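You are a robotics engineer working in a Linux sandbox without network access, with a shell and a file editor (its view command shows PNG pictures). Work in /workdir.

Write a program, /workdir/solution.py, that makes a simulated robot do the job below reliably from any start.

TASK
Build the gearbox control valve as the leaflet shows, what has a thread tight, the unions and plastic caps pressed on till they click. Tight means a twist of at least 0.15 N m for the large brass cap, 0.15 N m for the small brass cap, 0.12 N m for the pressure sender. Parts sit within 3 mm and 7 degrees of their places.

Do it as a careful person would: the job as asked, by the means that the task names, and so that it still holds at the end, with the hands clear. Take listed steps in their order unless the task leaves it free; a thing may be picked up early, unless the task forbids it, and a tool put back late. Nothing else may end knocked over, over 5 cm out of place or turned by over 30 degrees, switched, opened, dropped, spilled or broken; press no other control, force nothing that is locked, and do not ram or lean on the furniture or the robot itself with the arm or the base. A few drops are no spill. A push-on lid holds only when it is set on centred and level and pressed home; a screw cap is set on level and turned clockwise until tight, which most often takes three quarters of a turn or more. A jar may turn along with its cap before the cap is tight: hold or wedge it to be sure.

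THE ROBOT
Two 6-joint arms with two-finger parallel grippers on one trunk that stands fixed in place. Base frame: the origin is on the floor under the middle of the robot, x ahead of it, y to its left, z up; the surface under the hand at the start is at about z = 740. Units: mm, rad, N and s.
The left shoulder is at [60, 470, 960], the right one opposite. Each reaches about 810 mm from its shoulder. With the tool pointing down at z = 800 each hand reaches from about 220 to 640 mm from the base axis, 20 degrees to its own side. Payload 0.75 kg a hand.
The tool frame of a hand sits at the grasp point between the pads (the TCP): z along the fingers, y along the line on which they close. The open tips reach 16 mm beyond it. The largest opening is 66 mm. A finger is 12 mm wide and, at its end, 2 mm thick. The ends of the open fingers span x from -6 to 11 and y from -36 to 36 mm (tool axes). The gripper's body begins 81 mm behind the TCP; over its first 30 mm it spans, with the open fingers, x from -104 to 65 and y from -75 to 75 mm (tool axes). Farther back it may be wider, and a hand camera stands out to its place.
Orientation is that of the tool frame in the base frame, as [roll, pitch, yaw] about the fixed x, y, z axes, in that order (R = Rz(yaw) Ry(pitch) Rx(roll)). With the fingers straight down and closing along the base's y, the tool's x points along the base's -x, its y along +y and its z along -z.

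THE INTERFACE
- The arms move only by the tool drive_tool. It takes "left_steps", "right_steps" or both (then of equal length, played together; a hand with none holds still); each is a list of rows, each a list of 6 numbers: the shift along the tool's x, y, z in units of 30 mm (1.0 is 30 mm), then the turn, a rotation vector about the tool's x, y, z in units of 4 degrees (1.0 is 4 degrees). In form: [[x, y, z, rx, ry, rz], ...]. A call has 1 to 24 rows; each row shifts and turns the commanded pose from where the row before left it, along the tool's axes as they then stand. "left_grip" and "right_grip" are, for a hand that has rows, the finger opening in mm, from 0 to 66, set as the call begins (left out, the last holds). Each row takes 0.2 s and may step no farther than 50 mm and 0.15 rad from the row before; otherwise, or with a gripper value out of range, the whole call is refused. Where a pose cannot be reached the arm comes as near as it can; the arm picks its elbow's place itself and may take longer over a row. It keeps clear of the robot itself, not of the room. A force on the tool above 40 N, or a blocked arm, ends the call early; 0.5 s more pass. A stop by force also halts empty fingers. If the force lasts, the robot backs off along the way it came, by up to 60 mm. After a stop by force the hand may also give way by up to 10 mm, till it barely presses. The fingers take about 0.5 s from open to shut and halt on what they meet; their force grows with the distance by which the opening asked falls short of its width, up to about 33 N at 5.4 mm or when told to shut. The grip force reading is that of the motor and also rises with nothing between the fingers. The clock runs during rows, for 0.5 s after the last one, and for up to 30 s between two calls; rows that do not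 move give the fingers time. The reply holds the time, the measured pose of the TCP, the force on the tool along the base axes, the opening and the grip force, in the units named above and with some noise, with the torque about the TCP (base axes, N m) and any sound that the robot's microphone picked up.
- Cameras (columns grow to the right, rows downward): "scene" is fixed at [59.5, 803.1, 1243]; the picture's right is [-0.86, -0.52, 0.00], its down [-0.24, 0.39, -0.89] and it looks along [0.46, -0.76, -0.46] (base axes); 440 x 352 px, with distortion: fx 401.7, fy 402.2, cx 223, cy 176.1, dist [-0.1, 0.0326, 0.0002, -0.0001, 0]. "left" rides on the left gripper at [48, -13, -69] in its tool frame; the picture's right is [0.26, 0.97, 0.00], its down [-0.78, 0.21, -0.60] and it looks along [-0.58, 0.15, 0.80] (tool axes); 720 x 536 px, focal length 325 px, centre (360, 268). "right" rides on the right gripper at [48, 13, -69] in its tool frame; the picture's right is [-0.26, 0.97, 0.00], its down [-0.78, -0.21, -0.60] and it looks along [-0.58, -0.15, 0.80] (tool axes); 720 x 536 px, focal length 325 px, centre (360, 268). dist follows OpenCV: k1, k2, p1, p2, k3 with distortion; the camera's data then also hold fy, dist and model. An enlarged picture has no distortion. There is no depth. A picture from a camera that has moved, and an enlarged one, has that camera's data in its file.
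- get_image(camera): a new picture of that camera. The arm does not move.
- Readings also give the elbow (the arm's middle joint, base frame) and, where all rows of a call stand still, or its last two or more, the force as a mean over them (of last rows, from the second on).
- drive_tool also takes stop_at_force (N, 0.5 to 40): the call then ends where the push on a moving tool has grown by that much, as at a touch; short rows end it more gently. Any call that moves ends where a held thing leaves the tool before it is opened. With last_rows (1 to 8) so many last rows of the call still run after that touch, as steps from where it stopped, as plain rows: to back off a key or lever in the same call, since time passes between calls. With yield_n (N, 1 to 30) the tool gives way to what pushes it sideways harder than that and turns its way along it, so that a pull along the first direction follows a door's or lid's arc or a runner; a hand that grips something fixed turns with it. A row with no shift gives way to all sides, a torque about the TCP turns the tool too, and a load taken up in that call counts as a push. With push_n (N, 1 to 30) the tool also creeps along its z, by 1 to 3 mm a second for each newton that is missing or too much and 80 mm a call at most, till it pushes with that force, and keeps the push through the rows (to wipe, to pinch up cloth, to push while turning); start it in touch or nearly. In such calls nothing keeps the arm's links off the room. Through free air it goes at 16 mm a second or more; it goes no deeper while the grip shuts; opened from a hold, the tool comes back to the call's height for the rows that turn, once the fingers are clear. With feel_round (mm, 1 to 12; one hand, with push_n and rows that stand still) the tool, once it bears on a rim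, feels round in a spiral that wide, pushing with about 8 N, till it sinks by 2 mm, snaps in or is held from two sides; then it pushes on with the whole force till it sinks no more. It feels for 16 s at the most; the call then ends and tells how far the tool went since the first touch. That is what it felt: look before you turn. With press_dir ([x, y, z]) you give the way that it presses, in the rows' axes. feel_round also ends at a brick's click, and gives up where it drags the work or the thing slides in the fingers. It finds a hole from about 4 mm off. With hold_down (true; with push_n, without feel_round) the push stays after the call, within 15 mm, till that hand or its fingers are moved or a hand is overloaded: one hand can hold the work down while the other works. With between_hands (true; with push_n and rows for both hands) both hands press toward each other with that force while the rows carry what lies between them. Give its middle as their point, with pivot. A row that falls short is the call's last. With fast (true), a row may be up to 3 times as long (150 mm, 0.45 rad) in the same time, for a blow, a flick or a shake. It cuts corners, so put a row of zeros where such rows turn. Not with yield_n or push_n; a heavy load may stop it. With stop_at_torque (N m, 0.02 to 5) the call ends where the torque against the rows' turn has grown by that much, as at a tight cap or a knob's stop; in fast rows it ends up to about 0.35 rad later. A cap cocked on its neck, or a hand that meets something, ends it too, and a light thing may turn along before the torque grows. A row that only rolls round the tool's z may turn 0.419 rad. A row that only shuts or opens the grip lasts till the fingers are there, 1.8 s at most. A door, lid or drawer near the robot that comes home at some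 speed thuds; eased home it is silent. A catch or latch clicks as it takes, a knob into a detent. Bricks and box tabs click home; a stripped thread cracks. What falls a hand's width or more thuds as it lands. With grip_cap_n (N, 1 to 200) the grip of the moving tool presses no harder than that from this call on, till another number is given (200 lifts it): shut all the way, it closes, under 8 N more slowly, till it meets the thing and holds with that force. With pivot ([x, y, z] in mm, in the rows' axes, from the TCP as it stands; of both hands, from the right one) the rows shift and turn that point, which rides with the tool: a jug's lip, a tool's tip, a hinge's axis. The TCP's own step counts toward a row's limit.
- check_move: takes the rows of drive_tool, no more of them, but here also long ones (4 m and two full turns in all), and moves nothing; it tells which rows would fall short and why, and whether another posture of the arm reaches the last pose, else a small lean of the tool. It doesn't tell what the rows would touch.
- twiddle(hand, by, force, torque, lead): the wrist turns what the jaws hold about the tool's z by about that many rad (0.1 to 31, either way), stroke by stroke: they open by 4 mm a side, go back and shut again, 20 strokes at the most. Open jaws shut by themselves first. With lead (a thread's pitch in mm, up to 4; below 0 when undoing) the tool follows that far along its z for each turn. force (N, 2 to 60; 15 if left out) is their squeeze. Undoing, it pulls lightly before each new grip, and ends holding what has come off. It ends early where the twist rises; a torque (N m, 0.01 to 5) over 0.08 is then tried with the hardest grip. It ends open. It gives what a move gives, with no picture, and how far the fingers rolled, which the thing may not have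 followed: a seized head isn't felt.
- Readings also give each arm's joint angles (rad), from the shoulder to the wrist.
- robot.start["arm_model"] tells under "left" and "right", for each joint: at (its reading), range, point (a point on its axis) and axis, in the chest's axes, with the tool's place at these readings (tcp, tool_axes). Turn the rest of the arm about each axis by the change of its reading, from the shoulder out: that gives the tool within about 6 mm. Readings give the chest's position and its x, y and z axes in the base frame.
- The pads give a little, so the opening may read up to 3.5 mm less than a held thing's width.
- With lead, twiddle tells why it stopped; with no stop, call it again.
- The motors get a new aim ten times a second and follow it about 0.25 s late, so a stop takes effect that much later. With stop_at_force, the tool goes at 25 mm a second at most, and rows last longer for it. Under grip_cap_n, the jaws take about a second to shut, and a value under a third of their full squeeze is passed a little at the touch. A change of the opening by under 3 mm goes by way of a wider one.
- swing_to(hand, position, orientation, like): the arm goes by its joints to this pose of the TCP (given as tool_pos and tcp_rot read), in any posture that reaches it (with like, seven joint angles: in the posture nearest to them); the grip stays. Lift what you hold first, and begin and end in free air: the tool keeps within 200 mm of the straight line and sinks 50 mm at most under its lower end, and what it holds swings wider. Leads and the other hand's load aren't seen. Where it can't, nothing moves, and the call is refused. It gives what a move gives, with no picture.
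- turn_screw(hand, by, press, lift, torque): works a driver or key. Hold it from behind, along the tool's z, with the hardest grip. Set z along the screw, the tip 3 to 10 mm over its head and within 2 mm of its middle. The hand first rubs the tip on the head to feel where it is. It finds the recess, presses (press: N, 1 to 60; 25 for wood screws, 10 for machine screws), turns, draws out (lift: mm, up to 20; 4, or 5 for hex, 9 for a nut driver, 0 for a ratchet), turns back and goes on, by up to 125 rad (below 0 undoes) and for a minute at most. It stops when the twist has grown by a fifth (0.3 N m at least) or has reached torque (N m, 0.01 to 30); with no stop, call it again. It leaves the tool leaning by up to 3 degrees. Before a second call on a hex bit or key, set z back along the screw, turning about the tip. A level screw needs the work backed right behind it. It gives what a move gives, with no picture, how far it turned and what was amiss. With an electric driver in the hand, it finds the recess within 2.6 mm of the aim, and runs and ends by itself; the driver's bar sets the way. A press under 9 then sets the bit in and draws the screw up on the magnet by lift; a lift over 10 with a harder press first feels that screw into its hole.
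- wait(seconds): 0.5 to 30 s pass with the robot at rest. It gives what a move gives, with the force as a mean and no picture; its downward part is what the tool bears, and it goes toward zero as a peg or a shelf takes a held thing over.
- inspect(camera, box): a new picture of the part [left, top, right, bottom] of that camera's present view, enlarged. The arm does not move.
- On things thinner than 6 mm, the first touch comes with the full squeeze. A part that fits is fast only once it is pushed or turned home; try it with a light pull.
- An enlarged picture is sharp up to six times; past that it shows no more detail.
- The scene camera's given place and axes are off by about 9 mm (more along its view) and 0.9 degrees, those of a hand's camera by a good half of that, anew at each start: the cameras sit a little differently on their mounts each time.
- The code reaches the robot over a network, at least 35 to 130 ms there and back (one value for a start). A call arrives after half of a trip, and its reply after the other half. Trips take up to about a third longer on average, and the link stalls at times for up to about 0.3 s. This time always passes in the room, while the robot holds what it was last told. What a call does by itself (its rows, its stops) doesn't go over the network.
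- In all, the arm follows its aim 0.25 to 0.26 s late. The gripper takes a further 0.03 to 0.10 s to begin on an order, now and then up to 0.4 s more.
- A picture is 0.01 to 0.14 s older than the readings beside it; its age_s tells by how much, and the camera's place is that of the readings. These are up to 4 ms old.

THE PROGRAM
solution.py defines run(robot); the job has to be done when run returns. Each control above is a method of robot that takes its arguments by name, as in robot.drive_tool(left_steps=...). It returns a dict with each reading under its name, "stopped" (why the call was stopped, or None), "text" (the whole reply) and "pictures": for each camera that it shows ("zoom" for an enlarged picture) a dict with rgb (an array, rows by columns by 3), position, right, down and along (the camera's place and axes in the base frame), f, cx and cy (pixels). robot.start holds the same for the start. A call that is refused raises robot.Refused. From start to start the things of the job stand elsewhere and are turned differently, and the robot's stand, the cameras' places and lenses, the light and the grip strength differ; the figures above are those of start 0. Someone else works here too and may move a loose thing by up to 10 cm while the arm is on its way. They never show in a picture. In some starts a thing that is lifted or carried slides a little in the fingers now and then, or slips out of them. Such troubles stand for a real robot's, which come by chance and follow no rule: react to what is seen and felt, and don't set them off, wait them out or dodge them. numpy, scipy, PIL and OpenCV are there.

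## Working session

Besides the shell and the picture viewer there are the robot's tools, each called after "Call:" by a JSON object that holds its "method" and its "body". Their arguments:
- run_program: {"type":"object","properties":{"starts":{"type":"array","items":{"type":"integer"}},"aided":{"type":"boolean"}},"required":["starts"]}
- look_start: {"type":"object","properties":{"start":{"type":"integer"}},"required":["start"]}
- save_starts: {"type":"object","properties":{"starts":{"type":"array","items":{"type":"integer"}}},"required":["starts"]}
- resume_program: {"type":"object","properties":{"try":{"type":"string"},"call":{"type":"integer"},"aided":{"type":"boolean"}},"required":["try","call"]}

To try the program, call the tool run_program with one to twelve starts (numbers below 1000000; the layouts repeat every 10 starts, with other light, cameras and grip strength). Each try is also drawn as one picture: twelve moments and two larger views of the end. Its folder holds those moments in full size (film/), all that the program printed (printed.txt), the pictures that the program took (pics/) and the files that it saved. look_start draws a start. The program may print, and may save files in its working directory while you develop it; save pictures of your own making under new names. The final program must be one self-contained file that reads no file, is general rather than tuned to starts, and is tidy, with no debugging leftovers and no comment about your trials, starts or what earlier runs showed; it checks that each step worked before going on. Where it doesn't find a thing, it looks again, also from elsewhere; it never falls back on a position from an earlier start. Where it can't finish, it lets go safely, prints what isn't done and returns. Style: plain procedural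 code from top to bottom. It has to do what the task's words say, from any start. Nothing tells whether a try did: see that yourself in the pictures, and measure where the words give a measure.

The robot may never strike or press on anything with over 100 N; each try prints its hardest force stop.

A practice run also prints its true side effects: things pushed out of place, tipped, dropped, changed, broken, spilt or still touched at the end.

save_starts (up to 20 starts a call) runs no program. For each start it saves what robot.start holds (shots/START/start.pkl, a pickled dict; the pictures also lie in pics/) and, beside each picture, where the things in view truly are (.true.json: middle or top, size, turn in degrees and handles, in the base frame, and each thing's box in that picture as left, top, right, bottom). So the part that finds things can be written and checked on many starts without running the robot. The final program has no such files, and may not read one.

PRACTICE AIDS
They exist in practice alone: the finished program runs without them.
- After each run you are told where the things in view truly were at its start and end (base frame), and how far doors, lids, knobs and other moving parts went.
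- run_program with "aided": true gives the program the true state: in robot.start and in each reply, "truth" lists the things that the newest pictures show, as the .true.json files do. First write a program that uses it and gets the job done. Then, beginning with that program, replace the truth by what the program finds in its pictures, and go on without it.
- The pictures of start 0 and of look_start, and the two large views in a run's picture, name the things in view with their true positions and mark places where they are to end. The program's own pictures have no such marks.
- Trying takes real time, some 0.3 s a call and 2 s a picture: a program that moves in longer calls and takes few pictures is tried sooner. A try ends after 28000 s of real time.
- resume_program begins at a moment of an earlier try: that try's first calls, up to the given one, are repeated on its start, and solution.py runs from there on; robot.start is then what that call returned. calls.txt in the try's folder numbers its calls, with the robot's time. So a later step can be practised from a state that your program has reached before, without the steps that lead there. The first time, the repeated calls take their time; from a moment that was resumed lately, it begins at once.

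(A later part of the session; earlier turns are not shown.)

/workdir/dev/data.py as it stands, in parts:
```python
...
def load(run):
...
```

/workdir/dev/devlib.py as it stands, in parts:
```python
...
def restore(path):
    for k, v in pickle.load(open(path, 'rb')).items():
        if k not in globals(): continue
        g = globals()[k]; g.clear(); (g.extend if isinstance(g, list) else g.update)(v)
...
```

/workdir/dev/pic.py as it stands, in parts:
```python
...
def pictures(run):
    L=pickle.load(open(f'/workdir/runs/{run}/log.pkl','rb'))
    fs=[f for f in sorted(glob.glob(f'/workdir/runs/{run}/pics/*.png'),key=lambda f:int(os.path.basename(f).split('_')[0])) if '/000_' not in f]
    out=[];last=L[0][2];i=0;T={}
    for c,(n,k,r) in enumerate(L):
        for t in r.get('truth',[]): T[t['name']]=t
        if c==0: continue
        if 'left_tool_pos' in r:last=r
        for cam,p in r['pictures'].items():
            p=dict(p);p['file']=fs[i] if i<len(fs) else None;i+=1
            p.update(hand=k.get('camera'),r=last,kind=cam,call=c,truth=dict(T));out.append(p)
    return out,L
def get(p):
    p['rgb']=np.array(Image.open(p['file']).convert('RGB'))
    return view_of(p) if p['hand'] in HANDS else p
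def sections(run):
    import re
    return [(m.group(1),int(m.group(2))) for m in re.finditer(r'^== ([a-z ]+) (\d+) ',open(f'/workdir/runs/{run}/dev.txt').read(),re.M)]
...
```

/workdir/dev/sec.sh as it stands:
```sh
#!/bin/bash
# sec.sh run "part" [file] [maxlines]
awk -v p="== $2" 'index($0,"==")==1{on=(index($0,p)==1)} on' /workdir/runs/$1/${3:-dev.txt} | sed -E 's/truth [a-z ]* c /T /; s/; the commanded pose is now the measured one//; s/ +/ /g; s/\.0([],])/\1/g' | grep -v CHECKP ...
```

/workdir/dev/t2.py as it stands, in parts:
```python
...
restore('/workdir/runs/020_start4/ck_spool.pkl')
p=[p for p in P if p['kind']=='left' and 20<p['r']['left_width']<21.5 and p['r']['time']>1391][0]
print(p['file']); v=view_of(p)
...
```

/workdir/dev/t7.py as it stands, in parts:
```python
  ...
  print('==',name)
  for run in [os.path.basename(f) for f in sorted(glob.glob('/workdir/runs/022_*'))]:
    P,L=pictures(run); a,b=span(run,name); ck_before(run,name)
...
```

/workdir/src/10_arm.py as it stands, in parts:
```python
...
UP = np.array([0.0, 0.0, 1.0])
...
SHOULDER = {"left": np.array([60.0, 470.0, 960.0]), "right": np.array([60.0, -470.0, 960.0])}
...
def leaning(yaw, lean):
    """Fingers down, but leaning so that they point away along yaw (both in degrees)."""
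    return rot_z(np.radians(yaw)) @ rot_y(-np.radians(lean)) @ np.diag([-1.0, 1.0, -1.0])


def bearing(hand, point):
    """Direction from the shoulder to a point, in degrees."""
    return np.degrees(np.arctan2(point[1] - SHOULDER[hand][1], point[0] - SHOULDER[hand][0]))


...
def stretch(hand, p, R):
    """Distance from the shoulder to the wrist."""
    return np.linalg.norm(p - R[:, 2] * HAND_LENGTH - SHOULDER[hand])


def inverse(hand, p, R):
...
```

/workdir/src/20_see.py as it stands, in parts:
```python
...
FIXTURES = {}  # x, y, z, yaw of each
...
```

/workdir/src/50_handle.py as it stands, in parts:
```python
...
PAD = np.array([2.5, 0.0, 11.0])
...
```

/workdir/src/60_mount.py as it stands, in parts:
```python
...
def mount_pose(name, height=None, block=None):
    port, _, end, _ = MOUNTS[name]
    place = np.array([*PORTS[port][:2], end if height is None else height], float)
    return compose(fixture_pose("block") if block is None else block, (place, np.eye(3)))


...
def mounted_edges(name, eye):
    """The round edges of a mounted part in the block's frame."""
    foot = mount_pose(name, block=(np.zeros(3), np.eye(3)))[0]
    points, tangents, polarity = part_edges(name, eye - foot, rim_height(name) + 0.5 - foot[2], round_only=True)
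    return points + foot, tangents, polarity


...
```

View /workdir/m2.png

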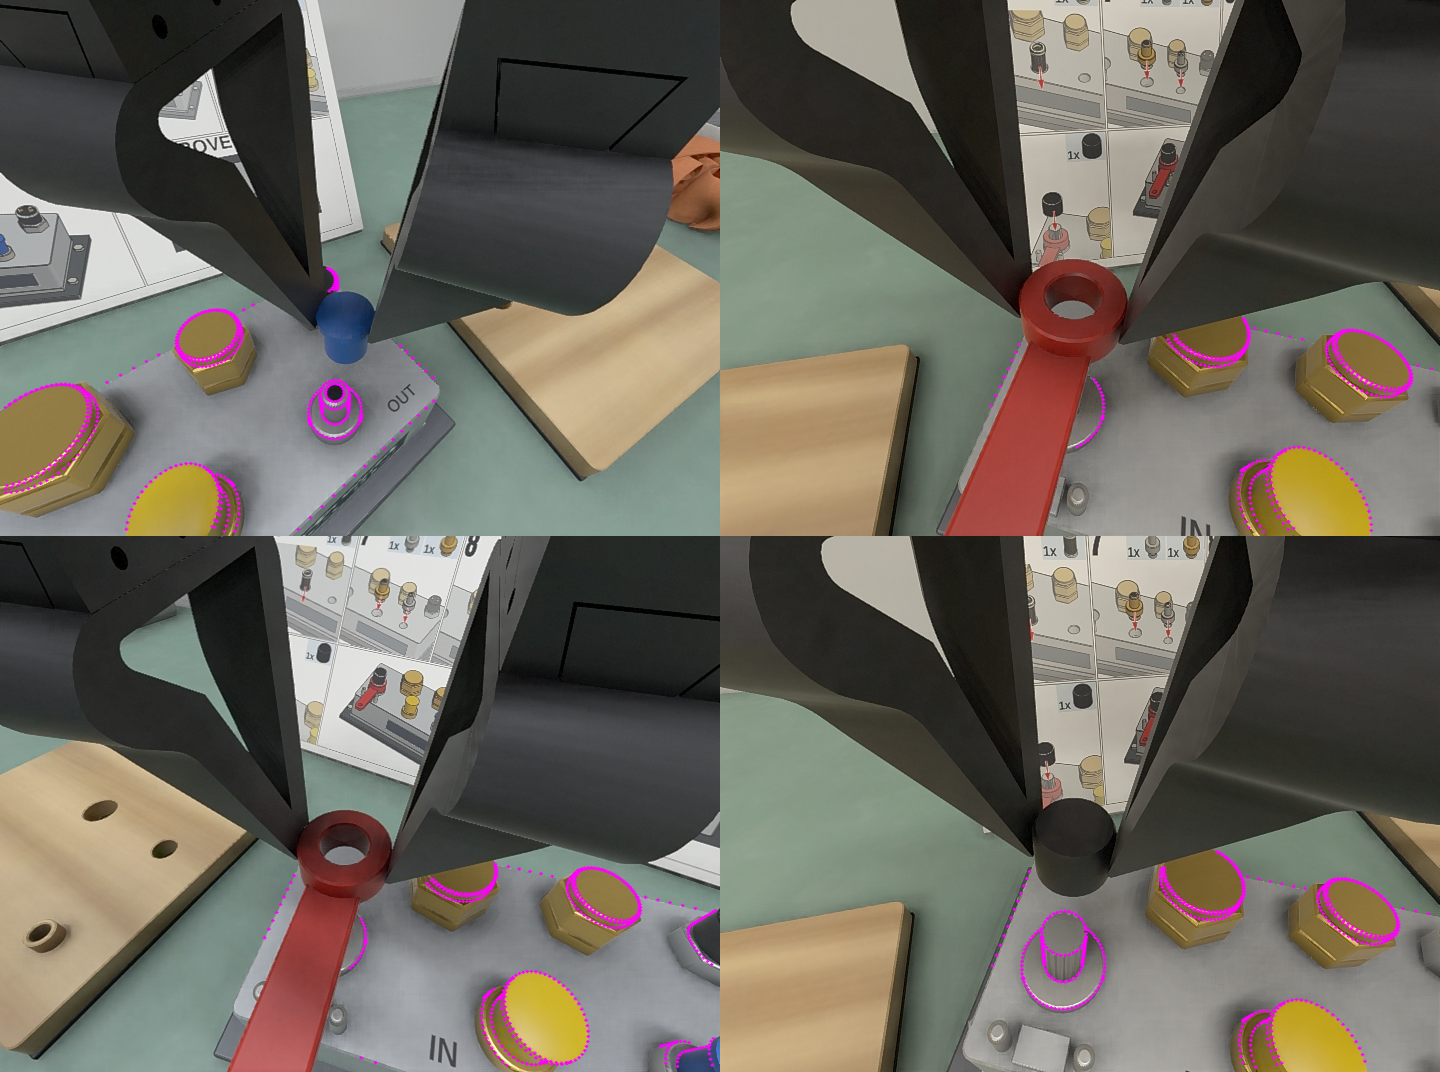

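```bash
cd /workdir && sed -i 's/    foot = mount_pose(name, block=(np.zeros(3), np.eye(3)))\[0\]/    foot = mount_pose(name, block=(0.7 * UP, np.eye(3)))[0]  # the edges of the block itself are chamfered by that much/' src/60_mount.py && cd dev && cat > t8.py <<'E'
from pic import *
for run in [os.path.basename(f) for f in sorted(glob.glob('/workdir/runs/02[12]_*'))]:
    restore(f'/workdir/runs/{run}/ck_survey.pkl')
    foot=mount_pose('pressure sender')[0]; b=bearing('left',foot); out=[]
    for lean in (32,36,40,44):
        out.append([round(stretch('left',foot+16*UP-leaning(b+s,lean)@PAD,leaning(b+s,lean))) for s in (0,18,30)])
    R=leaning(b+30,40); q=inverse('left',foot+16*UP-R@PAD,R)
    print(run[-2:],round(np.hypot(*(foot-SHOULDER['left'])[:2])),out,q[3:].round(2),round(b-np.degrees(FIXTURES['block'][3])))
E
python3 t8.py; cat an17.py | head -30; python3 an17.py 022 "pressure sender" | cut -c1-220 | head -30
```

```text
import re,sys,numpy as np
np.set_printoptions(precision=2,suppress=True,linewidth=250)
run=sys.argv[1]
import glob
for part in sys.argv[2:]:
  print(part)
  for f in sorted(glob.glob(f'/workdir/runs/{run}_start*/dev.txt')):
    txt=open(f).read()
    secs=[s for s in txt.split('\n== ') if s.startswith(part)]
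    if not secs: continue
    s=secs[-1]
    c=re.findall(r'carried truth.*yaw (\S+) tilt \S+ stretch',s); d=re.findall(r'done truth.*z (\[.*\]) yaw (\S+)',s)
    m=re.search(r'(tight at \S+ loose|not tight) (\S+) \[([^\]]*)\]',s)
    w=re.findall(r'shut .* w (\S+) (\S+)',s); plan=re.findall(r'left plan (.*)',s)
    firm=np.array(m.group(3).split(),float) if m else np.zeros(1)
    print(f[-10:-8],'plan',plan[-1],'grip',w[-1][1],'yaw',c[-1],'->',d[-1][1],d[-1][0],m and m.group(1)[:13],m and m.group(2)[:5],len(firm),(firm[:len(firm)//5*5].reshape(-1,5).mean(1)*100).round().astype(int)[:24] if 'sender' in part else (firm*100).round().astype(int)[-14:])
pressure sender
20 plan 0 14 -62 -44 30 grip 21.9 yaw -51.0 -> -50.0 [787.0, 824.0] tight at 1578 0.04 49 [14 14 12 13 16  8 13 14 12]
21 plan 0 16 -62 -44 30 grip 21.3 yaw -52.0 -> -46.0 [787.0, 824.0] not tight 0.05 142 [ 4 16  9  7 11 10  8 12  9  8 12  8  6 13  9 11 10  8  9 14  7  8 14 11]
22 plan 0 14 -62 -45 30 grip 31.1 yaw -42.0 -> -45.0 [787.0, 824.0] None None 1 []
23 plan 0 20 -62 -44 30 grip 33.1 yaw -40.0 -> -43.0 [787.0, 824.0] None None 1 []
24 plan 0 36 -82 -40 30 grip 27.0 yaw -14.0 -> -14.0 [787.0, 824.0] tight at 1546 0.09 41 [15 18  7 12 19  9 11 21]
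25 plan 0 20 -62 -42 30 grip 33.2 yaw -41.0 -> -41.0 [787.0, 824.0] tight at 1546 0.06 41 [-1  8 16 13 22 14 12 20]
26 plan 0 34 -82 -38 18 grip 26.2 yaw -16.0 -> -34.0 [787.0, 824.0] not tight 0.06 145 [ 1  1 11 12 17  4 14  7 11  5  9 12  7 10  4 12  1 14  5 11 10  3 11 -1]
27 plan 0.01 40 -92 -45 18 grip 32.9 yaw -11.0 -> -16.0 [787.0, 824.0] tight at 1546 0.08 41 [16 15 19 16 19 10 21 15]
28 plan 0 40 -92 -41 18 grip 20.0 yaw -13.0 -> -11.0 [787.0, 824.0] not tight 0.05 145 [ 1  5 16 11  9  0  8  8  7 10  6  9  3  8  5  8  3 10  8  5  8  4  7  3]
29 plan 0 36 -82 -38 18 grip 33.3 yaw -35.0 -> 73.0 [789.0, 823.0] not tight 0.04 145 [-2 -3 -2 -1 -4 -1 -5 -2 -4 -3 -2 -3 -1 -4 -2 -3 -2 -2 -2 -3 -3  0 -3 -3]Traceback (most recent call last):
  File "/workdir/dev/t8.py", line 3, in <module>
    restore(f'/workdir/runs/{run}/ck_survey.pkl')
    ~~~~~~~^^^^^^^^^^^^^^^^^^^^^^^^^^^^^^^^^^^^^^
  File "/workdir/dev/off.py", line 30, in restore
    for k, v in pickle.load(open(path, 'rb')).items():
                            ~~~~^^^^^^^^^^^^
FileNotFoundError: [Errno 2] No such file or directory: '/workdir/runs/021_start10/ck_survey.pkl'
```

```bash
cd /workdir/dev && sed -i "s/    restore(f/    if not os.path.exists(f'\/workdir\/runs\/{run}\/ck_survey.pkl'): continue\n    restore(f/" t8.py && python3 t8.py
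```

```text
13 638 [[529, 535, 546], [516, 523, 536], [504, 512, 526], [493, 502, 517]] [ 0.75  0.61 -1.18] 38
17 713 [[604, 610, 621], [591, 598, 611], [579, 587, 601], [568, 577, 592]] [ 0.5   0.92 -0.83] 53
18 704 [[595, 601, 612], [582, 590, 602], [571, 579, 592], [559, 568, 583]] [ 0.53  0.85 -0.89] 59
19 690 [[580, 587, 598], [568, 575, 587], [556, 564, 578], [545, 554, 569]] [ 0.58  0.77 -0.96] 41
20 611 [[502, 508, 519], [489, 496, 509], [477, 485, 500], [466, 475, 491]] [ 0.84  0.55 -1.3 ] 61
21 622 [[513, 520, 531], [501, 508, 520], [489, 497, 511], [478, 487, 502]] [ 0.8   0.57 -1.25] 74
22 611 [[502, 508, 519], [489, 496, 509], [477, 485, 500], [466, 475, 491]] [ 0.84  0.55 -1.3 ] 80
23 637 [[528, 535, 546], [516, 523, 535], [504, 512, 526], [493, 502, 517]] [ 0.75  0.61 -1.19] 38
24 684 [[575, 581, 592], [562, 569, 582], [550, 558, 572], [539, 548, 563]] [ 0.6   0.75 -0.99] 54
25 634 [[525, 531, 542], [512, 519, 532], [500, 508, 522], [489, 498, 514]] [ 0.77  0.6  -1.2 ] 37
26 686 [[577, 584, 594], [565, 572, 584], [553, 561, 575], [542, 551, 566]] [ 0.59  0.76 -0.98] 28
27 714 [[605, 611, 622], [592, 599, 611], [580, 588, 602], [569, 578, 593]] [ 0.5   0.93 -0.83] 53
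28 704 [[594, 601, 612], [582, 589, 601], [570, 578, 592], [559, 568, 583]] [ 0.54  0.84 -0.89] 60
29 690 [[581, 588, 599], [569, 576, 588], [557, 565, 579], [546, 555, 570]] [ 0.58  0.77 -0.96] 42
```

```bash
cd /workdir && W=200 dev/sec.sh 022_start27 "small brass cap" dev.txt 40 | tail -n +14 | cut -c1-190;  python3 dev/an17.py 022 "large brass cap" "small brass cap" | cut -c1-170
```

```text
 carried T [571, 12, 841] inblock [31.2 29.6] z [828, 853] yaw 19.0 tilt 0 stretch 573
 block seen [-0.05 -0.05 0.56 -0.03 -0.04 -0.05] 1.0 58 1
 sunk [ 1.54 -0.34 1.53] way 4 [ 0.84 -0.5 ]
 enter 0 from [ 0.16 -0.79 10.84] to [ 1.54 -0.34 1.53] 4
 in hand [ 0.11 -0.1 -0.04 0.04 -0.22 0.52] 0.72 134 slid [ 0.22 -0.25 -0.1 -0.03 -0.32 0.46] 0.7 131
 carried T [571, 10, 844] inblock [33.2 29.9] z [832, 857] yaw 18.0 tilt 1 stretch 571
 block seen [-0.12 -0.2 0.46 -0.07 -0.04 -0.03] 1.0 57 1
 sunk [0.52 0.82 1.84] way 4 [-0.3 0.07]
 enter 1 from [-0.21 1.02 11.33] to [0.52 0.82 1.84] 4
 in hand [ 0.02 0. -0.02 0.01 -0.06 -0.22] 0.7 129 slid [ 0.17 -0.27 -0.09 -0.37 -0.24 -0.3 ] 0.68 127
 carried T [572, 11, 844] inblock [32. 30.8] z [832, 857] yaw 18.0 tilt 1 stretch 571
 block seen [-0.06 0.23 0.44 -0.05 -0.02 0.11] 1.0 57 1
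 call 391 drive_tool ['stopped in row 2 (left hand): the force on the tool passed its limit at 40 N (the readings are from after the stop)']
 sunk [-0.85 -0.09 -1.93] way 4 [ 0.2 -0.11]
 sunk [-0.9 0.08 -1.86] way 4 [-0.03 0.04]
 enter 2 from [ 0.56 -0.55 11.09] to [ 0.5 0.08 -1.86] 4
 call 401 drive_tool ['stopped in row 4 (left hand): the force on the tool passed its limit at 40 N (the readings are from after the stop)']
TROUBLE the hand was stopped while screwing: stopped in row 4 (left hand): the force on the tool passed its limit at 40 N (the readings are from after the stop) T [564, 17, 815] inblock [27.
 in hand [ 0.4 -0.71 -0.27 -1.39 -0.12 -0.77] 0.4 72 slid [ 1.49 -2.72 -0.38 -7.63 -3.56 -2.74] 0.66 119
 carried T [318, -38, 775] inblock [ 115.9 -214. ] z [760, 790] yaw -3.0 tilt 9
 stood [ 0.61 -1.82 -0.34] [-1.8 5.7 5.6]
 now T [320, -38, 752] inblock [ 115.6 -212. ] z [740, 765] yaw -3.0 tilt 0
== small brass cap 425 648.4 cpu 66 wall 1188
 left plan 0 38 -3 -41 30
 seen [11.15 -1.41 -0.06 -0.16 0.11 -0.16] 0.66 T [320, -38, 752] inblock [ 115.6 -212. ] z [740, 765] yaw -3.0 tilt 0
 seen twice [-0.03 0.04 0.03 0.04 0.09 0.56] 0.64
 shut t 660.7 p [-0.72 -2.05 0.26] [-0.13 -0.15 -0.03] F [-1.21, 6.8, 2.28] T [-0.11, 0.04, -0.08] w 24.7 32.8 
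large brass cap
20 plan 0 8 -62 -35 30 grip 21.8 yaw -36.0 -> -37.0 [795.0, 820.0] tight at 1446 0.04 16 [-2  1 -4 -2 -2  2  5  4  9 18 20 24 25 52]
21 plan 0 10 -61 -34 30 grip 21.4 yaw -35.0 -> -30.0 [795.0, 820.0] None None 1 [0]
22 plan 0 10 -59 -36 30 grip 31.3 yaw -36.0 -> -36.0 [795.0, 820.0] tight at 1446 0.07 16 [-3 -1 -4  0 -4 -1  8  8 12 15 17 23 36 64]
23 plan 0 8 -61 -38 30 grip 33.1 yaw -38.0 -> -38.0 [795.0, 820.0] tight at 1446 0.04 16 [-2  1 -5 -2  0  6 11 13 14 17 25 23 34 55]
24 plan 0 18 -85 -32 30 grip 26.5 yaw -32.0 -> -33.0 [795.0, 820.0] tight at 1446 0.09 16 [ 1 -1  1 -1  2 -4  1  6  7 10 19 20 21 61]
25 plan 0 8 -61 -36 30 grip 32.6 yaw -37.0 -> -37.0 [795.0, 820.0] tight at 1446 0.03 16 [-1 -1  3  1  4  3  2  6 15 21 20 26 28 65]
26 plan 0 10 -61 -33 30 grip 25.7 yaw -33.0 -> -33.0 [795.0, 820.0] tight at 1446 0.02 16 [ 2  1  0  6  3  7 10 12 17 25 29 27 28 59]
27 plan 0 28 -61 -38 30 grip 33.0 yaw -38.0 -> -38.0 [795.0, 820.0] tight at 1446 0.08 16 [ 1 -3 -3  2  1  3  2 10 13 17 17 23 17 61]
28 plan 0 28 -70 -33 30 grip 20.1 yaw -34.0 -> -33.0 [795.0, 820.0] tight at 1446 0.05 16 [-6 -2  3  3  4  4  9 13 16 17 24 24 27 56]
29 plan 0 16 -61 -32 30 grip 32.7 yaw -32.0 -> -32.0 [795.0, 820.0] tight at 1446 0.05 16 [ 0  0  0  3 -2  3  3  9 18 17 19 23 36 71]
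small brass cap
20 plan 0 8 -62 -40 30 grip 22.1 yaw -42.0 -> -38.0 [795.0, 820.0] tight at 1442 0.04 15 [-1 -1 -1  1  2 -1  5 12 12 17 17 27 25 41]
21 plan 0 14 -62 -39 30 grip 21.1 yaw -39.0 -> -40.0 [795.0, 820.0] tight at 1450 0.04 17 [-1  0  2 -2  7 11 13 15 20 21 24 24 31 38]
22 plan 0 12 -61 -41 30 grip 31.1 yaw -40.0 -> -41.0 [795.0, 820.0] tight at 1446 0.06 16 [-1  4  0  1  3  2  2  7 12 15 24 24 30 43]
23 plan 0 10 -62 -41 30 grip 33.0 yaw -40.0 -> -40.0 [795.0, 820.0] tight at 1442 0.05 15 [-1 -1  2 -1  1  0  7  8 15 16 18 22 26 37]
24 plan 0 28 -63 -36 30 grip 26.9 yaw -36.0 -> -36.0 [795.0, 820.0] tight at 1442 0.09 15 [-4 -1  1  0  1  0  4  8 11 14 14 15 18 41]
25 plan 0 10 -60 -39 30 grip 32.6 yaw -40.0 -> -40.0 [795.0, 820.0] tight at 1442 0.04 15 [-4 -3 -2 -3  0  2  4 13 10 18 18 23 25 36]
26 plan 0 22 -62 -36 30 grip 25.5 yaw -36.0 -> -36.0 [795.0, 820.0] tight at 1446 0.06 16 [ 0 -2  2  1 -1  5  4 15 19 19 27 24 32 61]
27 plan 0 38 -3 -41 30 grip 32.8 yaw -42.0 -> -43.0 [795.0, 820.0] tight at 1446 0.1 16 [-5  1  0 -1 -3  5  8 13 16 17 19 19 19 51]
28 plan 0 36 -121 -38 30 grip 19.7 yaw 22.0 -> 22.0 [795.0, 820.0] tight at 1450 0.07 17 [ 2  0 -1  5  5  6  8 13 17 22 20 19 31 37]
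29 plan 0 26 -62 -36 30 grip 32.8 yaw -35.0 -> -36.0 [795.0, 820.0] tight at 1446 0.07 16 [-2 -1 -2  2 -6  1 10 11 14 19 22 21 24 51]
```

```bash
cd /workdir && W=200 dev/sec.sh 022_start23 "small brass cap" dev.txt 75 | tail -n +13 | grep -v "in hand\|block seen" | cut -c1-150 | head -40;  W=200 dev/sec.sh 022_start26 "green spring" dev.txt 75 | grep -v "block seen" | cut -c1-150 | head -24
```

```text
 carried T [526, 73, 841] inblock [35.3 30.9] z [828, 853] yaw -41.0 tilt 1 stretch 584
 sunk [-0.45 -1.31 2.29] way 4 [ 0.51 -0.33]
 enter 0 from [ 0.51 -0.81 11.9 ] to [-0.45 -1.31 2.29] 4
 carried T [524, 72, 848] inblock [35.9 28.7] z [836, 861] yaw -42.0 tilt 0 stretch 584
 sunk [ 0.19 -1.22 1.83] way 4 [-0.26 0.2 ]
 enter 1 from [ 0.06 -0.44 11.58] to [ 0.19 -1.22 1.83] 4
 carried T [524, 72, 846] inblock [35.9 28.7] z [833, 859] yaw -41.0 tilt 1 stretch 585
 sunk [-0.09 -0.45 1.67] way 4 [-0.1 -0.15]
 enter 2 from [ 1.05 0.01 11.18] to [ 1.31 -0.45 1.67] 4
 carried T [524, 70, 845] inblock [37.9 28.4] z [832, 858] yaw -41.0 tilt 0 stretch 585
 sunk [ 0.21 -0.91 1.88] way 4 [0.21 0.1 ]
 enter 3 from [ 0.68 1.65 10.68] to [0.41 0.29 1.88] 4
 carried T [525, 72, 847] inblock [36.1 29.7] z [834, 859] yaw -41.0 tilt 1 stretch 584
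 sunk [ 0.77 0.14 -0.23] way 4 [ 0.76 -0.53]
 enter 4 from [ 0.57 -1.05 11.41] to [ 0.97 -1.06 -0.23] 4
 carried T [526, 71, 846] inblock [37.2 30.6] z [834, 859] yaw -41.0 tilt 1 stretch 584
 sunk [ 1.34 -0.09 1.64] way 4 [-0.19 0.15]
 enter 5 from [-1.09 0.25 11.41] to [-0.06 -0.09 1.64] 4
 carried T [526, 71, 847] inblock [37.2 30.6] z [835, 860] yaw -41.0 tilt 1 stretch 584
 sunk [-0.93 0.39 1.28] way 4 [-0. -0.17]
 enter 6 from [ 1.95 -0.38 11.61] to [1.67 0.39 1.28] 4
 carried T [526, 70, 846] inblock [38.2 30.4] z [833, 858] yaw -40.0 tilt 0 stretch 584
 sunk [ 0.75 -0.91 1.19] way 4 [-0.24 0.39]
 enter 7 from [ 0.15 2.66 11.11] to [1.86 1.29 1.19] 4
 carried T [524, 72, 846] inblock [35.9 28.7] z [833, 859] yaw -41.0 tilt 1 stretch 584
 sunk [-0.04 0.4 -0.24] way 4 [-0.01 -0.14]
 enter 8 from [ 1.96 -2.3 11.08] to [ 1.06 -1.8 -0.24] 4
TROUBLE the small brass cap does not go in T [515, 78, 832] inblock [28.6 20.8] z [819, 845] yaw -41.0 tilt 0 [24.8, 36.5]
 carried T [334, -36, 777] inblock [ 112.9 -175.8] z [764, 789] yaw -62.0 tilt 0
 stood [-0.03 1.5 -1.14] [-4.4 9.4 5.4]
 now T [334, -36, 752] inblock [ 112.9 -175.8] z [740, 765] yaw -62.0 tilt 0
== small brass cap 543 752.2 cpu 63 wall 1420
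 left plan 0 10 -62 -41 30
 seen [ 0.77 -4.91 -0.43 -0.19 0.15 -0.93] 0.76 T [334, -36, 752] inblock [ 112.9 -175.8] z [740, 765] yaw -62.0 tilt 0
 seen twice [ 0.13 -0.09 0.15 0. -0.02 0.19] 0.65
 shut t 763.8 p [-0.34 -0.01 -1.33] [ 0.11 -0.07 -0.09] F [0.56, -0.65, 3.45] T [0.27, 0.1, -0.01] w 24.4 33.0 
 carried T [525, 72, 842] inblock [36.1 29.7] z [829, 854] yaw -40.0 tilt 0 stretch 585
 sunk [-0.8 -0.22 -2.04] way 4 [ 0.15 -0.1 ]
 sunk [-0.74 -0.21 -2. ] way 4 [ 0.05 -0.04]
 enter 0 from [ 0.45 -0.3 11.17] to [-0.74 -0.21 -2. ] 4
== green spring 139 212.0 cpu 40 wall 457
 left plan 0 22 -26 -36 0
 seen [ 0.09 1.32 -0.19 -0.08 -0.11 5.45] 0.61 T [505, 341, 761] inblock [-228.5 54.7] z [744, 778] yaw -88.0 tilt 0
 seen twice [-0.19 0.07 0.17 0.01 -0.07 -3.58] 0.73
 shut t 223.3 p [-0.06 -0.47 -0.31] [-0.04 0.1 -0.13] F [-0.65, 0.03, 2.64] T [0.01, 0.2, -0.06] w 12.3 25.6 
 in hand [ 0.66 2.42 -1.25 0.06 0.23 -0.04] 0.57 53 slid [ 0.83 2.96 -1.87 -0.5 0.76 -0.05] 0.62 58
 carried T [591, 88, 836] inblock [37.6 30.3] z [819, 853] yaw -97.0 tilt 1 stretch 586
 sunk [ 0.69 0.01 -1.77] way 18.0 [-0.61 0.17]
 sunk [ 1. 0.09 -2.27] way 18.0 [-0.37 0.29]
 enter 0 from [-0.85 -0.01 -1.34] to [ 1. 0.09 -2.27] 18.0
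 in hand [ 0.38 0.52 -0.48 -0.19 0.04 0.01] 0.59 55 slid [ 1.38 3.24 -5.04 -8.08 4.38 0. ] 0.71 72
 carried T [588, 88, 838] inblock [36.4 27.6] z [821, 855] yaw -97.0 tilt 1 stretch 583
 sunk [-1.46 0.09 -3.46] way 21.2 [ 0.44 -0.27]
 sunk [-1.88 0.1 -5.11] way 21.2 [ 0.63 -0.37]
 enter 1 from [-0.76 -0.05 -0.89] to [-1.88 0.1 -5.11] 21.2
 in hand [ 0.14 0.24 -0.28 -0.1 -0.14 0.01] 0.74 75 slid [ 1.33 2.26 -1.15 9.77 -6.85 -0.13] 0.73 69
 carried T [582, 92, 842] inblock [30.3 23.7] z [823, 860] yaw -98.0 tilt 9 stretch 543
 sunk [-1.2 0.99 -4.54] way 21.5 [ 0.08 -0.22]
 sunk [-0.35 1.09 -5.28] way 21.5 [-0.12 -0.07]
 sunk [ 0.25 1.03 -5.12] way 21.5 [-0.1 0.14]
 enter 2 from [ 0.47 -0.14 -1.65] to [ 1.65 1.03 -5.12] 21.5
 in hand [ 0.04 0. -0.04 -0.07 -0.22 0.01] 0.7 71 slid [-0.63 -1.72 2.05 2.85 -1.82 -0.04] 0.71 69
 carried T [582, 92, 842] inblock [30.3 23.7] z [824, 860] yaw -98.0 tilt 10 stretch 543
 sunk [-1. 1.13 -4.88] way 21.5 [ 0.25 -0.32]
```

```bash
cd /workdir && for p in "small brass cap" "large brass cap" "pressure sender"; do echo "== $p"; for r in runs/022_*; do echo -n "${r: -2}: "; W=200 dev/sec.sh $(basename $r) "$p" dev.txt 200 | grep -E "^ (enter|pull)" | sed -E 's/ enter [0-9] from \[([^]]*)\] to \[([^]]*)\].*/(\1 >\2)/; s/ pull \[([^]]*)\] (.*)/P{\1|\2}/; s/([0-9]\.[0-9])[0-9]+/\1/g' | tr '\n' ' ' | cut -c1-260; done; done; dev/sec.sh 022_start23 "small brass cap" trace.txt 400 | grep -A14 "block seen" | sed -n '49,78p' | cut -c1-130
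```

```text
== small brass cap
20: (-0.3 0.1 11.3 > 0.7 0.0 -2.1) P{-0. 0.2 0.3|-2.2 -10.7} 
21: (-0.5 -0.0 11.0 > 0.7 -0.3 -1.7) P{-0.3 -0. 0.2|-1.7 -16.1} 
22: ( 0.2 0.0 11.8 > 1.1 0.0 -2.0) P{-0.1 -0. 0.4|-2.2 -7.9} 
23: ( 0.5 -0.8 11.9  >-0.4 -1.3 2.2) ( 0.0 -0.4 11.5 > 0.1 -1.2 1.8) ( 1.0 0.0 11.1 > 1.3 -0.4 1.6) ( 0.6 1.6 10.6 >0.4 0.2 1.8) ( 0.5 -1.0 11.4 > 0.9 -1.0 -0.2) (-1.0 0.2 11.4 >-0.0 -0.0 1.6) ( 1.9 -0.3 11.6 >1.6 0.3 1.2) ( 0.1 2.6 11.1 >1.8 1.2 1.1) ( 1.9 -2.3 1
24: ( 0.6 -0.6 11.6 > 0.4 -0.0 1.2) (-1.1 0.2 10.2 > 0.2 -0.3 1.5) ( 1.6 -0.1 10.8  > 2.0 0.1 -2.6) P{-0.1 -0. 0.1|-2.6 -11.9} 
25: (-0.9 -1.2 11.1  > 0.5 -0.4 1.4) ( 1.1 -0.1 11.8 >0.5 0.3 1.5) ( 1.0 -0.5 11.4 > 0.6 0.4 -1.9 ) P{ 0. -0.1 0.3|-2.0 -4.6} 
26: (-0.3 -0.6 10.8 > 0.4 -0.1 1.6) (-0.2 0.5 10.6 > 0.1 -0.2 1.6) ( 0.5 0.1 10.9 > 1.9 0.4 -2.1) P{-0. -0.1 0. |-2.1 -10.0} 
27: ( 0.1 -0.7 10.8 > 1.5 -0.3 1.5) (-0.2 1.0 11.3 >0.5 0.8 1.8) ( 0.5 -0.5 11.0 > 0.5 0.0 -1.8) (-1.1 1.3 10.2 > 0.7 -0.0 1.7) (-1.3 -0.4 11.4 >0.0 0.2 1.6) ( 2.1 -0.1 9.0 > 1.8 -0.0 -1.9) P{-0.1 0.1 -0.2|-2.0 -14.4} 
28: (-0.3 -0.0 10.7 > 1.9 -0.2 -2.1) P{ 0.1 -0.1 -0.2|-2.1 -5.5} 
29: ( 1.3 -1.6 10.9 > 0.9 -0.6 1.7) (-0.4 0.2 11.5 >0.1 0.1 1.1) ( 1.3 -0.0 10.6 > 2.0 -0.0 -2.4) P{ 0.2 -0.1 -0.1|-2.3 -6.9} 
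== large brass cap
20: (-0. -0.5 10.8 > 0.1 0.1 -1.3) P{0.1 0.1 0.2|-1.5 -10.1} 
21: (-0.3 -1.1 10.7 > 0.5 0.1 -1.8) P{-0.4 0. 0.3|-1.5 -17.9} 
22: ( 1.3 -0.4 11.  > 0.4 -0.0 -1.4) P{ 0.1 -0.1 0.2|-1.5 -0.2} 
23: ( 0.3 0.6 11.9 > 0.5 0.0 -1.4) P{-0.1 -0.1 0.2|-1.4 -13.4} 
24: ( 0.5 -0.0 10.3 > 0.5 -0.1 -1.5 ) P{-0.1 -0. 0.1|-1.4 -8.6} 
25: ( 0.9 -0.2 11.6  > 0.4 0.0 -1.4) P{-0. -0.1 0.3|-1.4 -7.3} 
26: (-0.1 -0.3 10.7  > 0.7 0.0 -1.2) P{-0.2 -0.1 0. |-1.5 -8.9} 
27: (-0.2 -0.4 11.8  > 1.1 0.0 -1.6) P{-0.2 0.1 -0.4|-1.9 -7.3} 
28: (-0.4 -0.5 11.1 > 0.8 -0.0 3.0) ( 0.2 0.7 11.7 > 0.4 0.0 -1.3 ) P{ 0.2 -0.2 -0.3|-1.1 -4.8} 
29: (-0.0 -1.2 11.3 >-0.6 -0.6 3.3) (-0.5 -0.5 11.1  > 0.1 -0.3 0.8) ( 2.5 0.3 11.7 > 0.4 0.1 -1.6 ) P{-0.4 0.1 0.3|-1.9 -15.6} 
== pressure sender
20: ( 0.6 -0.1 -0.3 > 1.1 -0.0 -1.8) P{-0.3 0.2 0.4|-1.9 -16.6} 
21: ( 0.5 0.1 -0.4 > 1.3 0.0 -2.2 ) P{ 0. -0.1 0. |-2.2 -4.2} 
22: ( 0.6 -0.0 -0.3 > 1. 0.0 -2.0) P{ 0.1 -0.1 0.1|-2.4 -2.4} 
23: ( 1.2 0.2 -2.4 > 1.1 0.3 -2.5) P{-0.3 -0.1 0.1|-2.5 -6.6} 
24: (-0.2 -1.1 -0.2 > 1.6 -0.3 -1.9) P{-0.2 0. 0.3|-2.1 -4.9} 
25: ( 1.0 0.0 -0.2  > 1.2 0.2 -2.4) P{ 0. -0.2 0.3|-2.5 -3.5} 
26: (-0.1 0.3 -0.3 > 0.3 0.3 -1.0) P{ 3.6 -2.5 10.2|-1.1 -1.9} (-0.2 -0.3 -0.1 > 0.1 0.3 -0.9) P{ 2.8 -2.7 8.5|-0.8 -2.0} ( 1.1 -0.1 -0.1 > 1.7 0.2 -0.9 ) P{ 0.3 -0.3 0.4|-0.8 -4.8} 
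27: ( 0.2 0.2 -0.2 > 0.8 0.3 -1.7) P{-0. -0. -0.2|-1.9 -13.2} 
28: ( 0.2 -0.9 -0.3 > 0.5 0.2 -1.4) P{ 3. -2.4 6.7|-1.1 -3.9} (-0.5 0.8 0.3 >-1.1 0.3 0.3) ( 4.1 -0. -0.0 > 3. 0.6 -2.0) P{ 0.1 -0.2 -0.1|-1.7 -6.4} 
29: ( 0.8 -1.7 -0.1 > 0.5 -1.9 -0.3) (-0.7 -0.5 -0.3  >-0.6 0.1 -0.3) ( 5. 1.1 -0.1 > 3.0 0.8 -1.0) P{ 0.1 -0.2 0.8|-1.0 -4.3} 
 block seen [-0.49 0.09 -0.15 -0. 0.01 -0.08] 0.96 87 1
 lower [3.44 0.26 3.21] -1.2 -0.3 [ -2. 43. -14. 1. 8. -1.]
 lower [0.46 0.48 1.01] -1.9 -0.2 [-1. 40. -8. 1. 6. -1.]
 lower [ 0.08 0.45 -1.32] -2.8 -0.4 [ 2. 44. -14. 0. 6. 3.]
 sink [ 0.56 0.43 14.42] push 0.1 0.9 [ 1. -8. -2. -1. 3. 2.] [ 0.19 0.29 -0.03]
 sink [-0.54 0.55 11.22] push 1.1 0.3 [ 1. -4. -7. -1. 7. 2.] [ 0.54 0.68 -0.03]
 sink [ 0.39 -0.65 6.63] push 1.0 -0.6 [ 2. 41. -22. -3. 15. 2.] [ 0.08 0.32 -0.06]
 sink [ 0.36 -0.66 6.53] push 0.2 1.7 [ 0. -10. 1. -4. 0. 2.] [ 0.04 0.33 -0.05]
 sink [ 1.01 -0.63 5.66] push 1.3 5.1 [ 0. -12. 1. -4. -7. 2.] [-0.11 0.16 -0.05]
 sink [ 1.01 -0.63 5.66] push 2.6 7.3 [ 0. -15. -4. -4. -4. 2.] [-0.11 0.16 -0.05]
 sink [ 0.77 -0.82 5.44] push 4.0 8.9 [ 0. -21. 1. -5. -10. 2.] [-0.19 0.1 -0.05]
 sink [ 0.21 -0.91 5.88] push 4.0 7.7 [ -0. -19. -6. -5. -0. 2.] [-0.1 0.21 -0.05]
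 sunk [ 0.21 -0.91 1.88] way 4 [0.21 0.1 ]
 enter 3 from [ 0.68 1.65 10.68] to [0.41 0.29 1.88] 4
 lift [-0.04 -0.73 1.08] -4.0
--
 block seen [ 0.38 -0.03 0. -0.02 -0.07 0.04] 0.95 88 1
 lower [3.26 0.75 2.36] -1.7 0.6 [ 3. 46. -21. -1. 11. 2.]
 lower [0.97 0.53 0.14] -1.2 0.4 [ 4. 48. -25. -1. 14. 1.]
 lower [-0.03 0.15 -0.59] -2.4 0.8 [ 4. 48. -27. -1. 16. 2.]
 sink [ 2.84 0.86 15.06] push 0.1 -1.2 [ 1. 4. -26. 2. 14. 4.] [ 0.4 0.27 -0.2 ]
 sink [ 1.23 0.63 13.04] push 1.1 -0.6 [ 0. -1. -17. 1. 9. 4.] [ 0.94 0.9 -0.22]
 sink [0.92 0.26 6.53] push 1.1 -1.9 [ 1. 45. -25. -2. 13. 6.] [ 0.14 0.25 -0.15]
 sink [1.41 0.33 8.32] push 0.1 1.7 [ 1. -10. -5. -3. 4. 4.] [ 0.07 0.26 -0.09]
 sink [0.21 0.18 6.36] push 1.1 -0.1 [ 1. -5. -8. -3. 6. 4.] [ 0.41 0.66 -0.11]
 sink [0.05 0.25 5. ] push 1.1 1.0 [ 1. -10. -2. -3. 2. 4.] [ 0.47 0.72 -0.11]
 sink [0.42 0.3 4.38] push 1.1 1.2 [ 1. -11. -2. -3. 1. 4.] [ 0.43 0.67 -0.1 ]
 sink [0.71 0.15 3.78] push 2.4 2.9 [ 1. -12. -8. -3. 2. 4.] [ 0.47 0.72 -0.11]
 sink [0.67 0.15 3.76] push 4.0 4.6 [ 1. -17. -9. -3. 1. 4.] [ 0.54 0.78 -0.14]
 sink [0.77 0.14 3.77] push 4.0 4.5 [ 1. -18. -6. -3. -2. 4.] [ 0.53 0.76 -0.14]
```

```bash
cd /workdir/dev && python3 - <<'E'
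from pic import *
for run in [os.path.basename(f) for f in sorted(glob.glob('/workdir/runs/022_*'))]:
    L=pickle.load(open(f'/workdir/runs/{run}/log.pkl','rb')); S=sections(run); out=[]
    for c,(n,k,r) in enumerate(L):
        if r.get('heard'):
            name=[s for s,a in S if a<c][-1]; w=r['left_width']
            out.append(f"{name.split()[0][:4]}:{c}:{r['heard']}:w{w:.0f}:F{r['left_wrist_force'][2]:.0f}".replace("'",""))
    print(run[-2:],' '.join(out)[:620])
E
cd ..; dev/sec.sh 022_start20 "blue dust cap" trace.txt 400 | grep -A42 " seat " | cut -c1-150
```

```text
20 inle:712:snap:w0:F4 outl:789:snap:w0:F4 yell:874:snap:w0:F10 blue:938:snap:w0:F13 blue:939:pop:w0:F15
21 inle:865:snap:w0:F4 yell:987:snap:w0:F2
22 inle:713:snap:w0:F3 outl:779:snap:w0:F7 yell:870:snap:w0:F8 blue:937:snap:w0:F12
23 inle:901:snap:w0:F5 outl:969:snap:w0:F3 yell:1024:pop:w20:F3 yell:1038:snap:w0:F4 yell:1048:snap:w0:F8 yell:1057:pop:w0:F21 blue:1138:pop:w17:F1 blue:1155:snap:w0:F5 blue:1170:snap:w0:F10 blac:1346:snap:w0:F9
24 inle:777:snap:w0:F3 outl:842:snap:w0:F3 yell:910:snap:w0:F12 blue:972:snap:w0:F9 blue:979:pop:w0:F12 blac:1183:snap:w0:F12
25 inle:741:snap:w0:F4 outl:805:snap:w0:F3 yell:870:snap:w0:F8 blue:969:snap, pop:w0:F11 blac:1168:snap:w0:F11
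26 inle:1159:snap:w0:F5 outl:1235:snap:w0:F5 yell:1304:snap:w0:F8 blue:1407:snap:w0:F15 blac:1605:snap:w0:F9
27 inle:847:snap:w0:F3 outl:925:snap:w0:F3 yell:994:snap:w0:F8 blue:1045:pop:w16:F1 blue:1050:snap:w16:F4 blue:1051:pop:w16:F2 blue:1063:snap:w0:F4 blue:1064:snap:w0:F-3 blac:1218:snap:w0:F8
28 inle:1035:snap:w0:F3 yell:1160:snap:w0:F10 blac:1366:snap:w0:F2
29 inle:952:snap:w0:F6 outl:1017:snap:w0:F4 yell:1091:snap:w0:F8 yell:1093:pop:w0:F11 blue:1206:snap:w0:F9 blac:1369:snap:w0:F12
 seat 3.5 0.64 at end 0.6 T [454, 76, 814] inblock [ 52.5 -24.7] z [805, 823] yaw -66.0 tilt 0
 lower [ 0.67 -0.14 9.64] 2.6 -0.8 [-2. -8. -2. -1. -1. 1.]
 lower [0.96 0.23 8.06] 3.0 0.1 [-2. -8. -3. -1. -1. 1.]
 lower [1.24 0.48 6.24] 2.3 0.4 [-1. -7. -7. -1. 1. 1.]
 lower [1.01 0.18 3.49] 2.2 -0.3 [ 2. -6. -8. -1. 2. 3.]
 lower [1.37 0.1 3.17] 7.0 1.7 [ 2. -8. -9. -1. 4. 3.]
 call 938 drive_tool ['heard: snap']
 lower [1.41 0.15 1.86] 12.6 2.1 [ 2. -10. -9. -1. 3. 2.]
 call 939 drive_tool ['heard: pop']
 lower [1.9 0.07 1.76] 14.7 2.8 [ 2. -12. -10. -1. 3. 3.]
 sink [1.43 0.22 7.76] push 0.1 9.2 [ 1. -11. -0. -3. -4. 3.] [-0.54 -0.37 -0.06]
 sink [1.38 0.16 7.75] push 1.1 7.2 [ 1. -13. -1. -2. -5. 3.] [-0.54 -0.37 -0.07]
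 sink [0.98 0.23 7.88] push 2.4 6.5 [ 1. -16. -4. -2. -3. 3.] [-0.45 -0.29 -0.06]
 sink [1.2 0.16 7.67] push 4.0 13.8 [ 1. -19. -5. -2. -6. 3.] [-0.49 -0.33 -0.09]
 sink [1.11 0.16 7.75] push 6.0 11.8 [ 1. -23. -8. -1. -6. 4.] [-0.48 -0.32 -0.08]
 sink [1.04 0.09 7.66] push 8.5 15.9 [ 1. -28. -11. -1. -8. 4.] [-0.48 -0.31 -0.09]
 sink [1.01 0.09 7.59] push 11.6 18.8 [ 1. -36. -14. -0. -11. 4.] [-0.51 -0.35 -0.09]
 sink [0.92 0.13 7.6 ] push 12.0 19.3 [ 1. -39. -9. 0. -17. 4.] [-0.66 -0.51 -0.1 ]
 sink [0.81 0.13 7.6 ] push 12.0 19.9 [ 1. -36. -16. 0. -9. 4.] [-0.65 -0.49 -0.1 ]
 pressed [0.81 0.13 1.6 ] [ 7.7 -6.5 19.9] ['snap', 'pop']
 lower [ 0.71 0.18 11.04] 2.4 1.1 [ 2. -7. -10. 1. 9. -0.]
 lower [ 1.54 -0.04 9.61] 2.6 1.5 [ 2. -7. -13. 1. 9. -0.]
 lower [ 2.57 -0.07 8.12] 2.0 1.8 [ 2. -6. -17. 1. 8. -1.]
 lower [ 1.71 -0.14 5.89] 2.1 1.2 [ 2. -7. -15. 1. 9. -1.]
 lower [ 1.26 -0.22 3.26] 3.0 0.4 [ 2. -6. -14. 1. 8. -1.]
 lower [ 1.07 -0.43 1.97] 5.4 1.2 [ 1. -8. -14. 1. 9. -2.]
 lower [ 1.44 -0.38 1.87] 9.2 2.3 [ -2. -9. -17. 2. 11. -5.]
 lower [ 2.04 -0.31 1.87] 13.7 3.1 [ -2. -11. -19. 2. 12. -4.]
 sink [ 0.78 -0.37 7.93] push 0.1 3.6 [ -1. -11. 0. 2. -1. -0.] [-0.15 -0.27 -0.08]
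 sink [ 0.78 -0.36 7.98] push 1.1 4.5 [ -1. -12. -3. 2. 0. -0.] [-0.11 -0.23 -0.08]
 sink [ 0.73 -0.29 7.97] push 2.4 4.1 [ -1. -16. -3. 2. -2. -0.] [-0.11 -0.22 -0.08]
 sink [ 0.46 -0.41 7.98] push 4.0 6.3 [ -1. -19. -6. 0. -1. 2.] [-0.12 -0.1 -0.13]
 sink [ 0.5 -0.39 7.89] push 6.0 10.7 [ -0. -23. -8. -1. -3. 2.] [-0.17 -0.05 -0.09]
 sink [ 0.87 -0.38 7.64] push 8.5 16.4 [ 1. -28. -11. -3. -7. 4.] [-0.34 -0.05 -0.09]
 sink [ 0.82 -0.31 7.63] push 11.6 16.4 [ 1. -35. -16. -3. -8. 4.] [-0.33 -0.05 -0.09]
 sink [ 0.54 -0.35 7.58] push 15.6 18.5 [ -1. -43. -21. 2. -8. 0.] [-0.12 -0.13 -0.04]
 sink [ 0.52 -0.4 7.45] push 18.0 23.8 [ -1. -49. -22. 3. -12. 2.] [-0.17 -0.16 -0.12]
 sink [ 0.19 -0.4 7.55] push 18.0 20.7 [ -1. -49. -24. 3. -8. 2.] [-0.11 -0.09 -0.11]
 pressed [ 0.19 -0.4 1.55] [ 3. -3.5 20.7] ['snap', 'pop']
 lower [ 1.33 -0.8 11.9 ] 1.7 0.5 [-3. -7. -9. -1. 4. -2.]
 lower [ 2.23 0.55 10.32] 2.5 1.0 [ -2. -6. -13. -1. 4. -1.]
 lower [1.81 0.37 7.89] 2.8 0.4 [ 1. -6. -11. -2. 2. 3.]
 lower [1.5 0.22 5.67] 2.2 0.3 [ 2. -6. -12. -2. 3. 3.]
```

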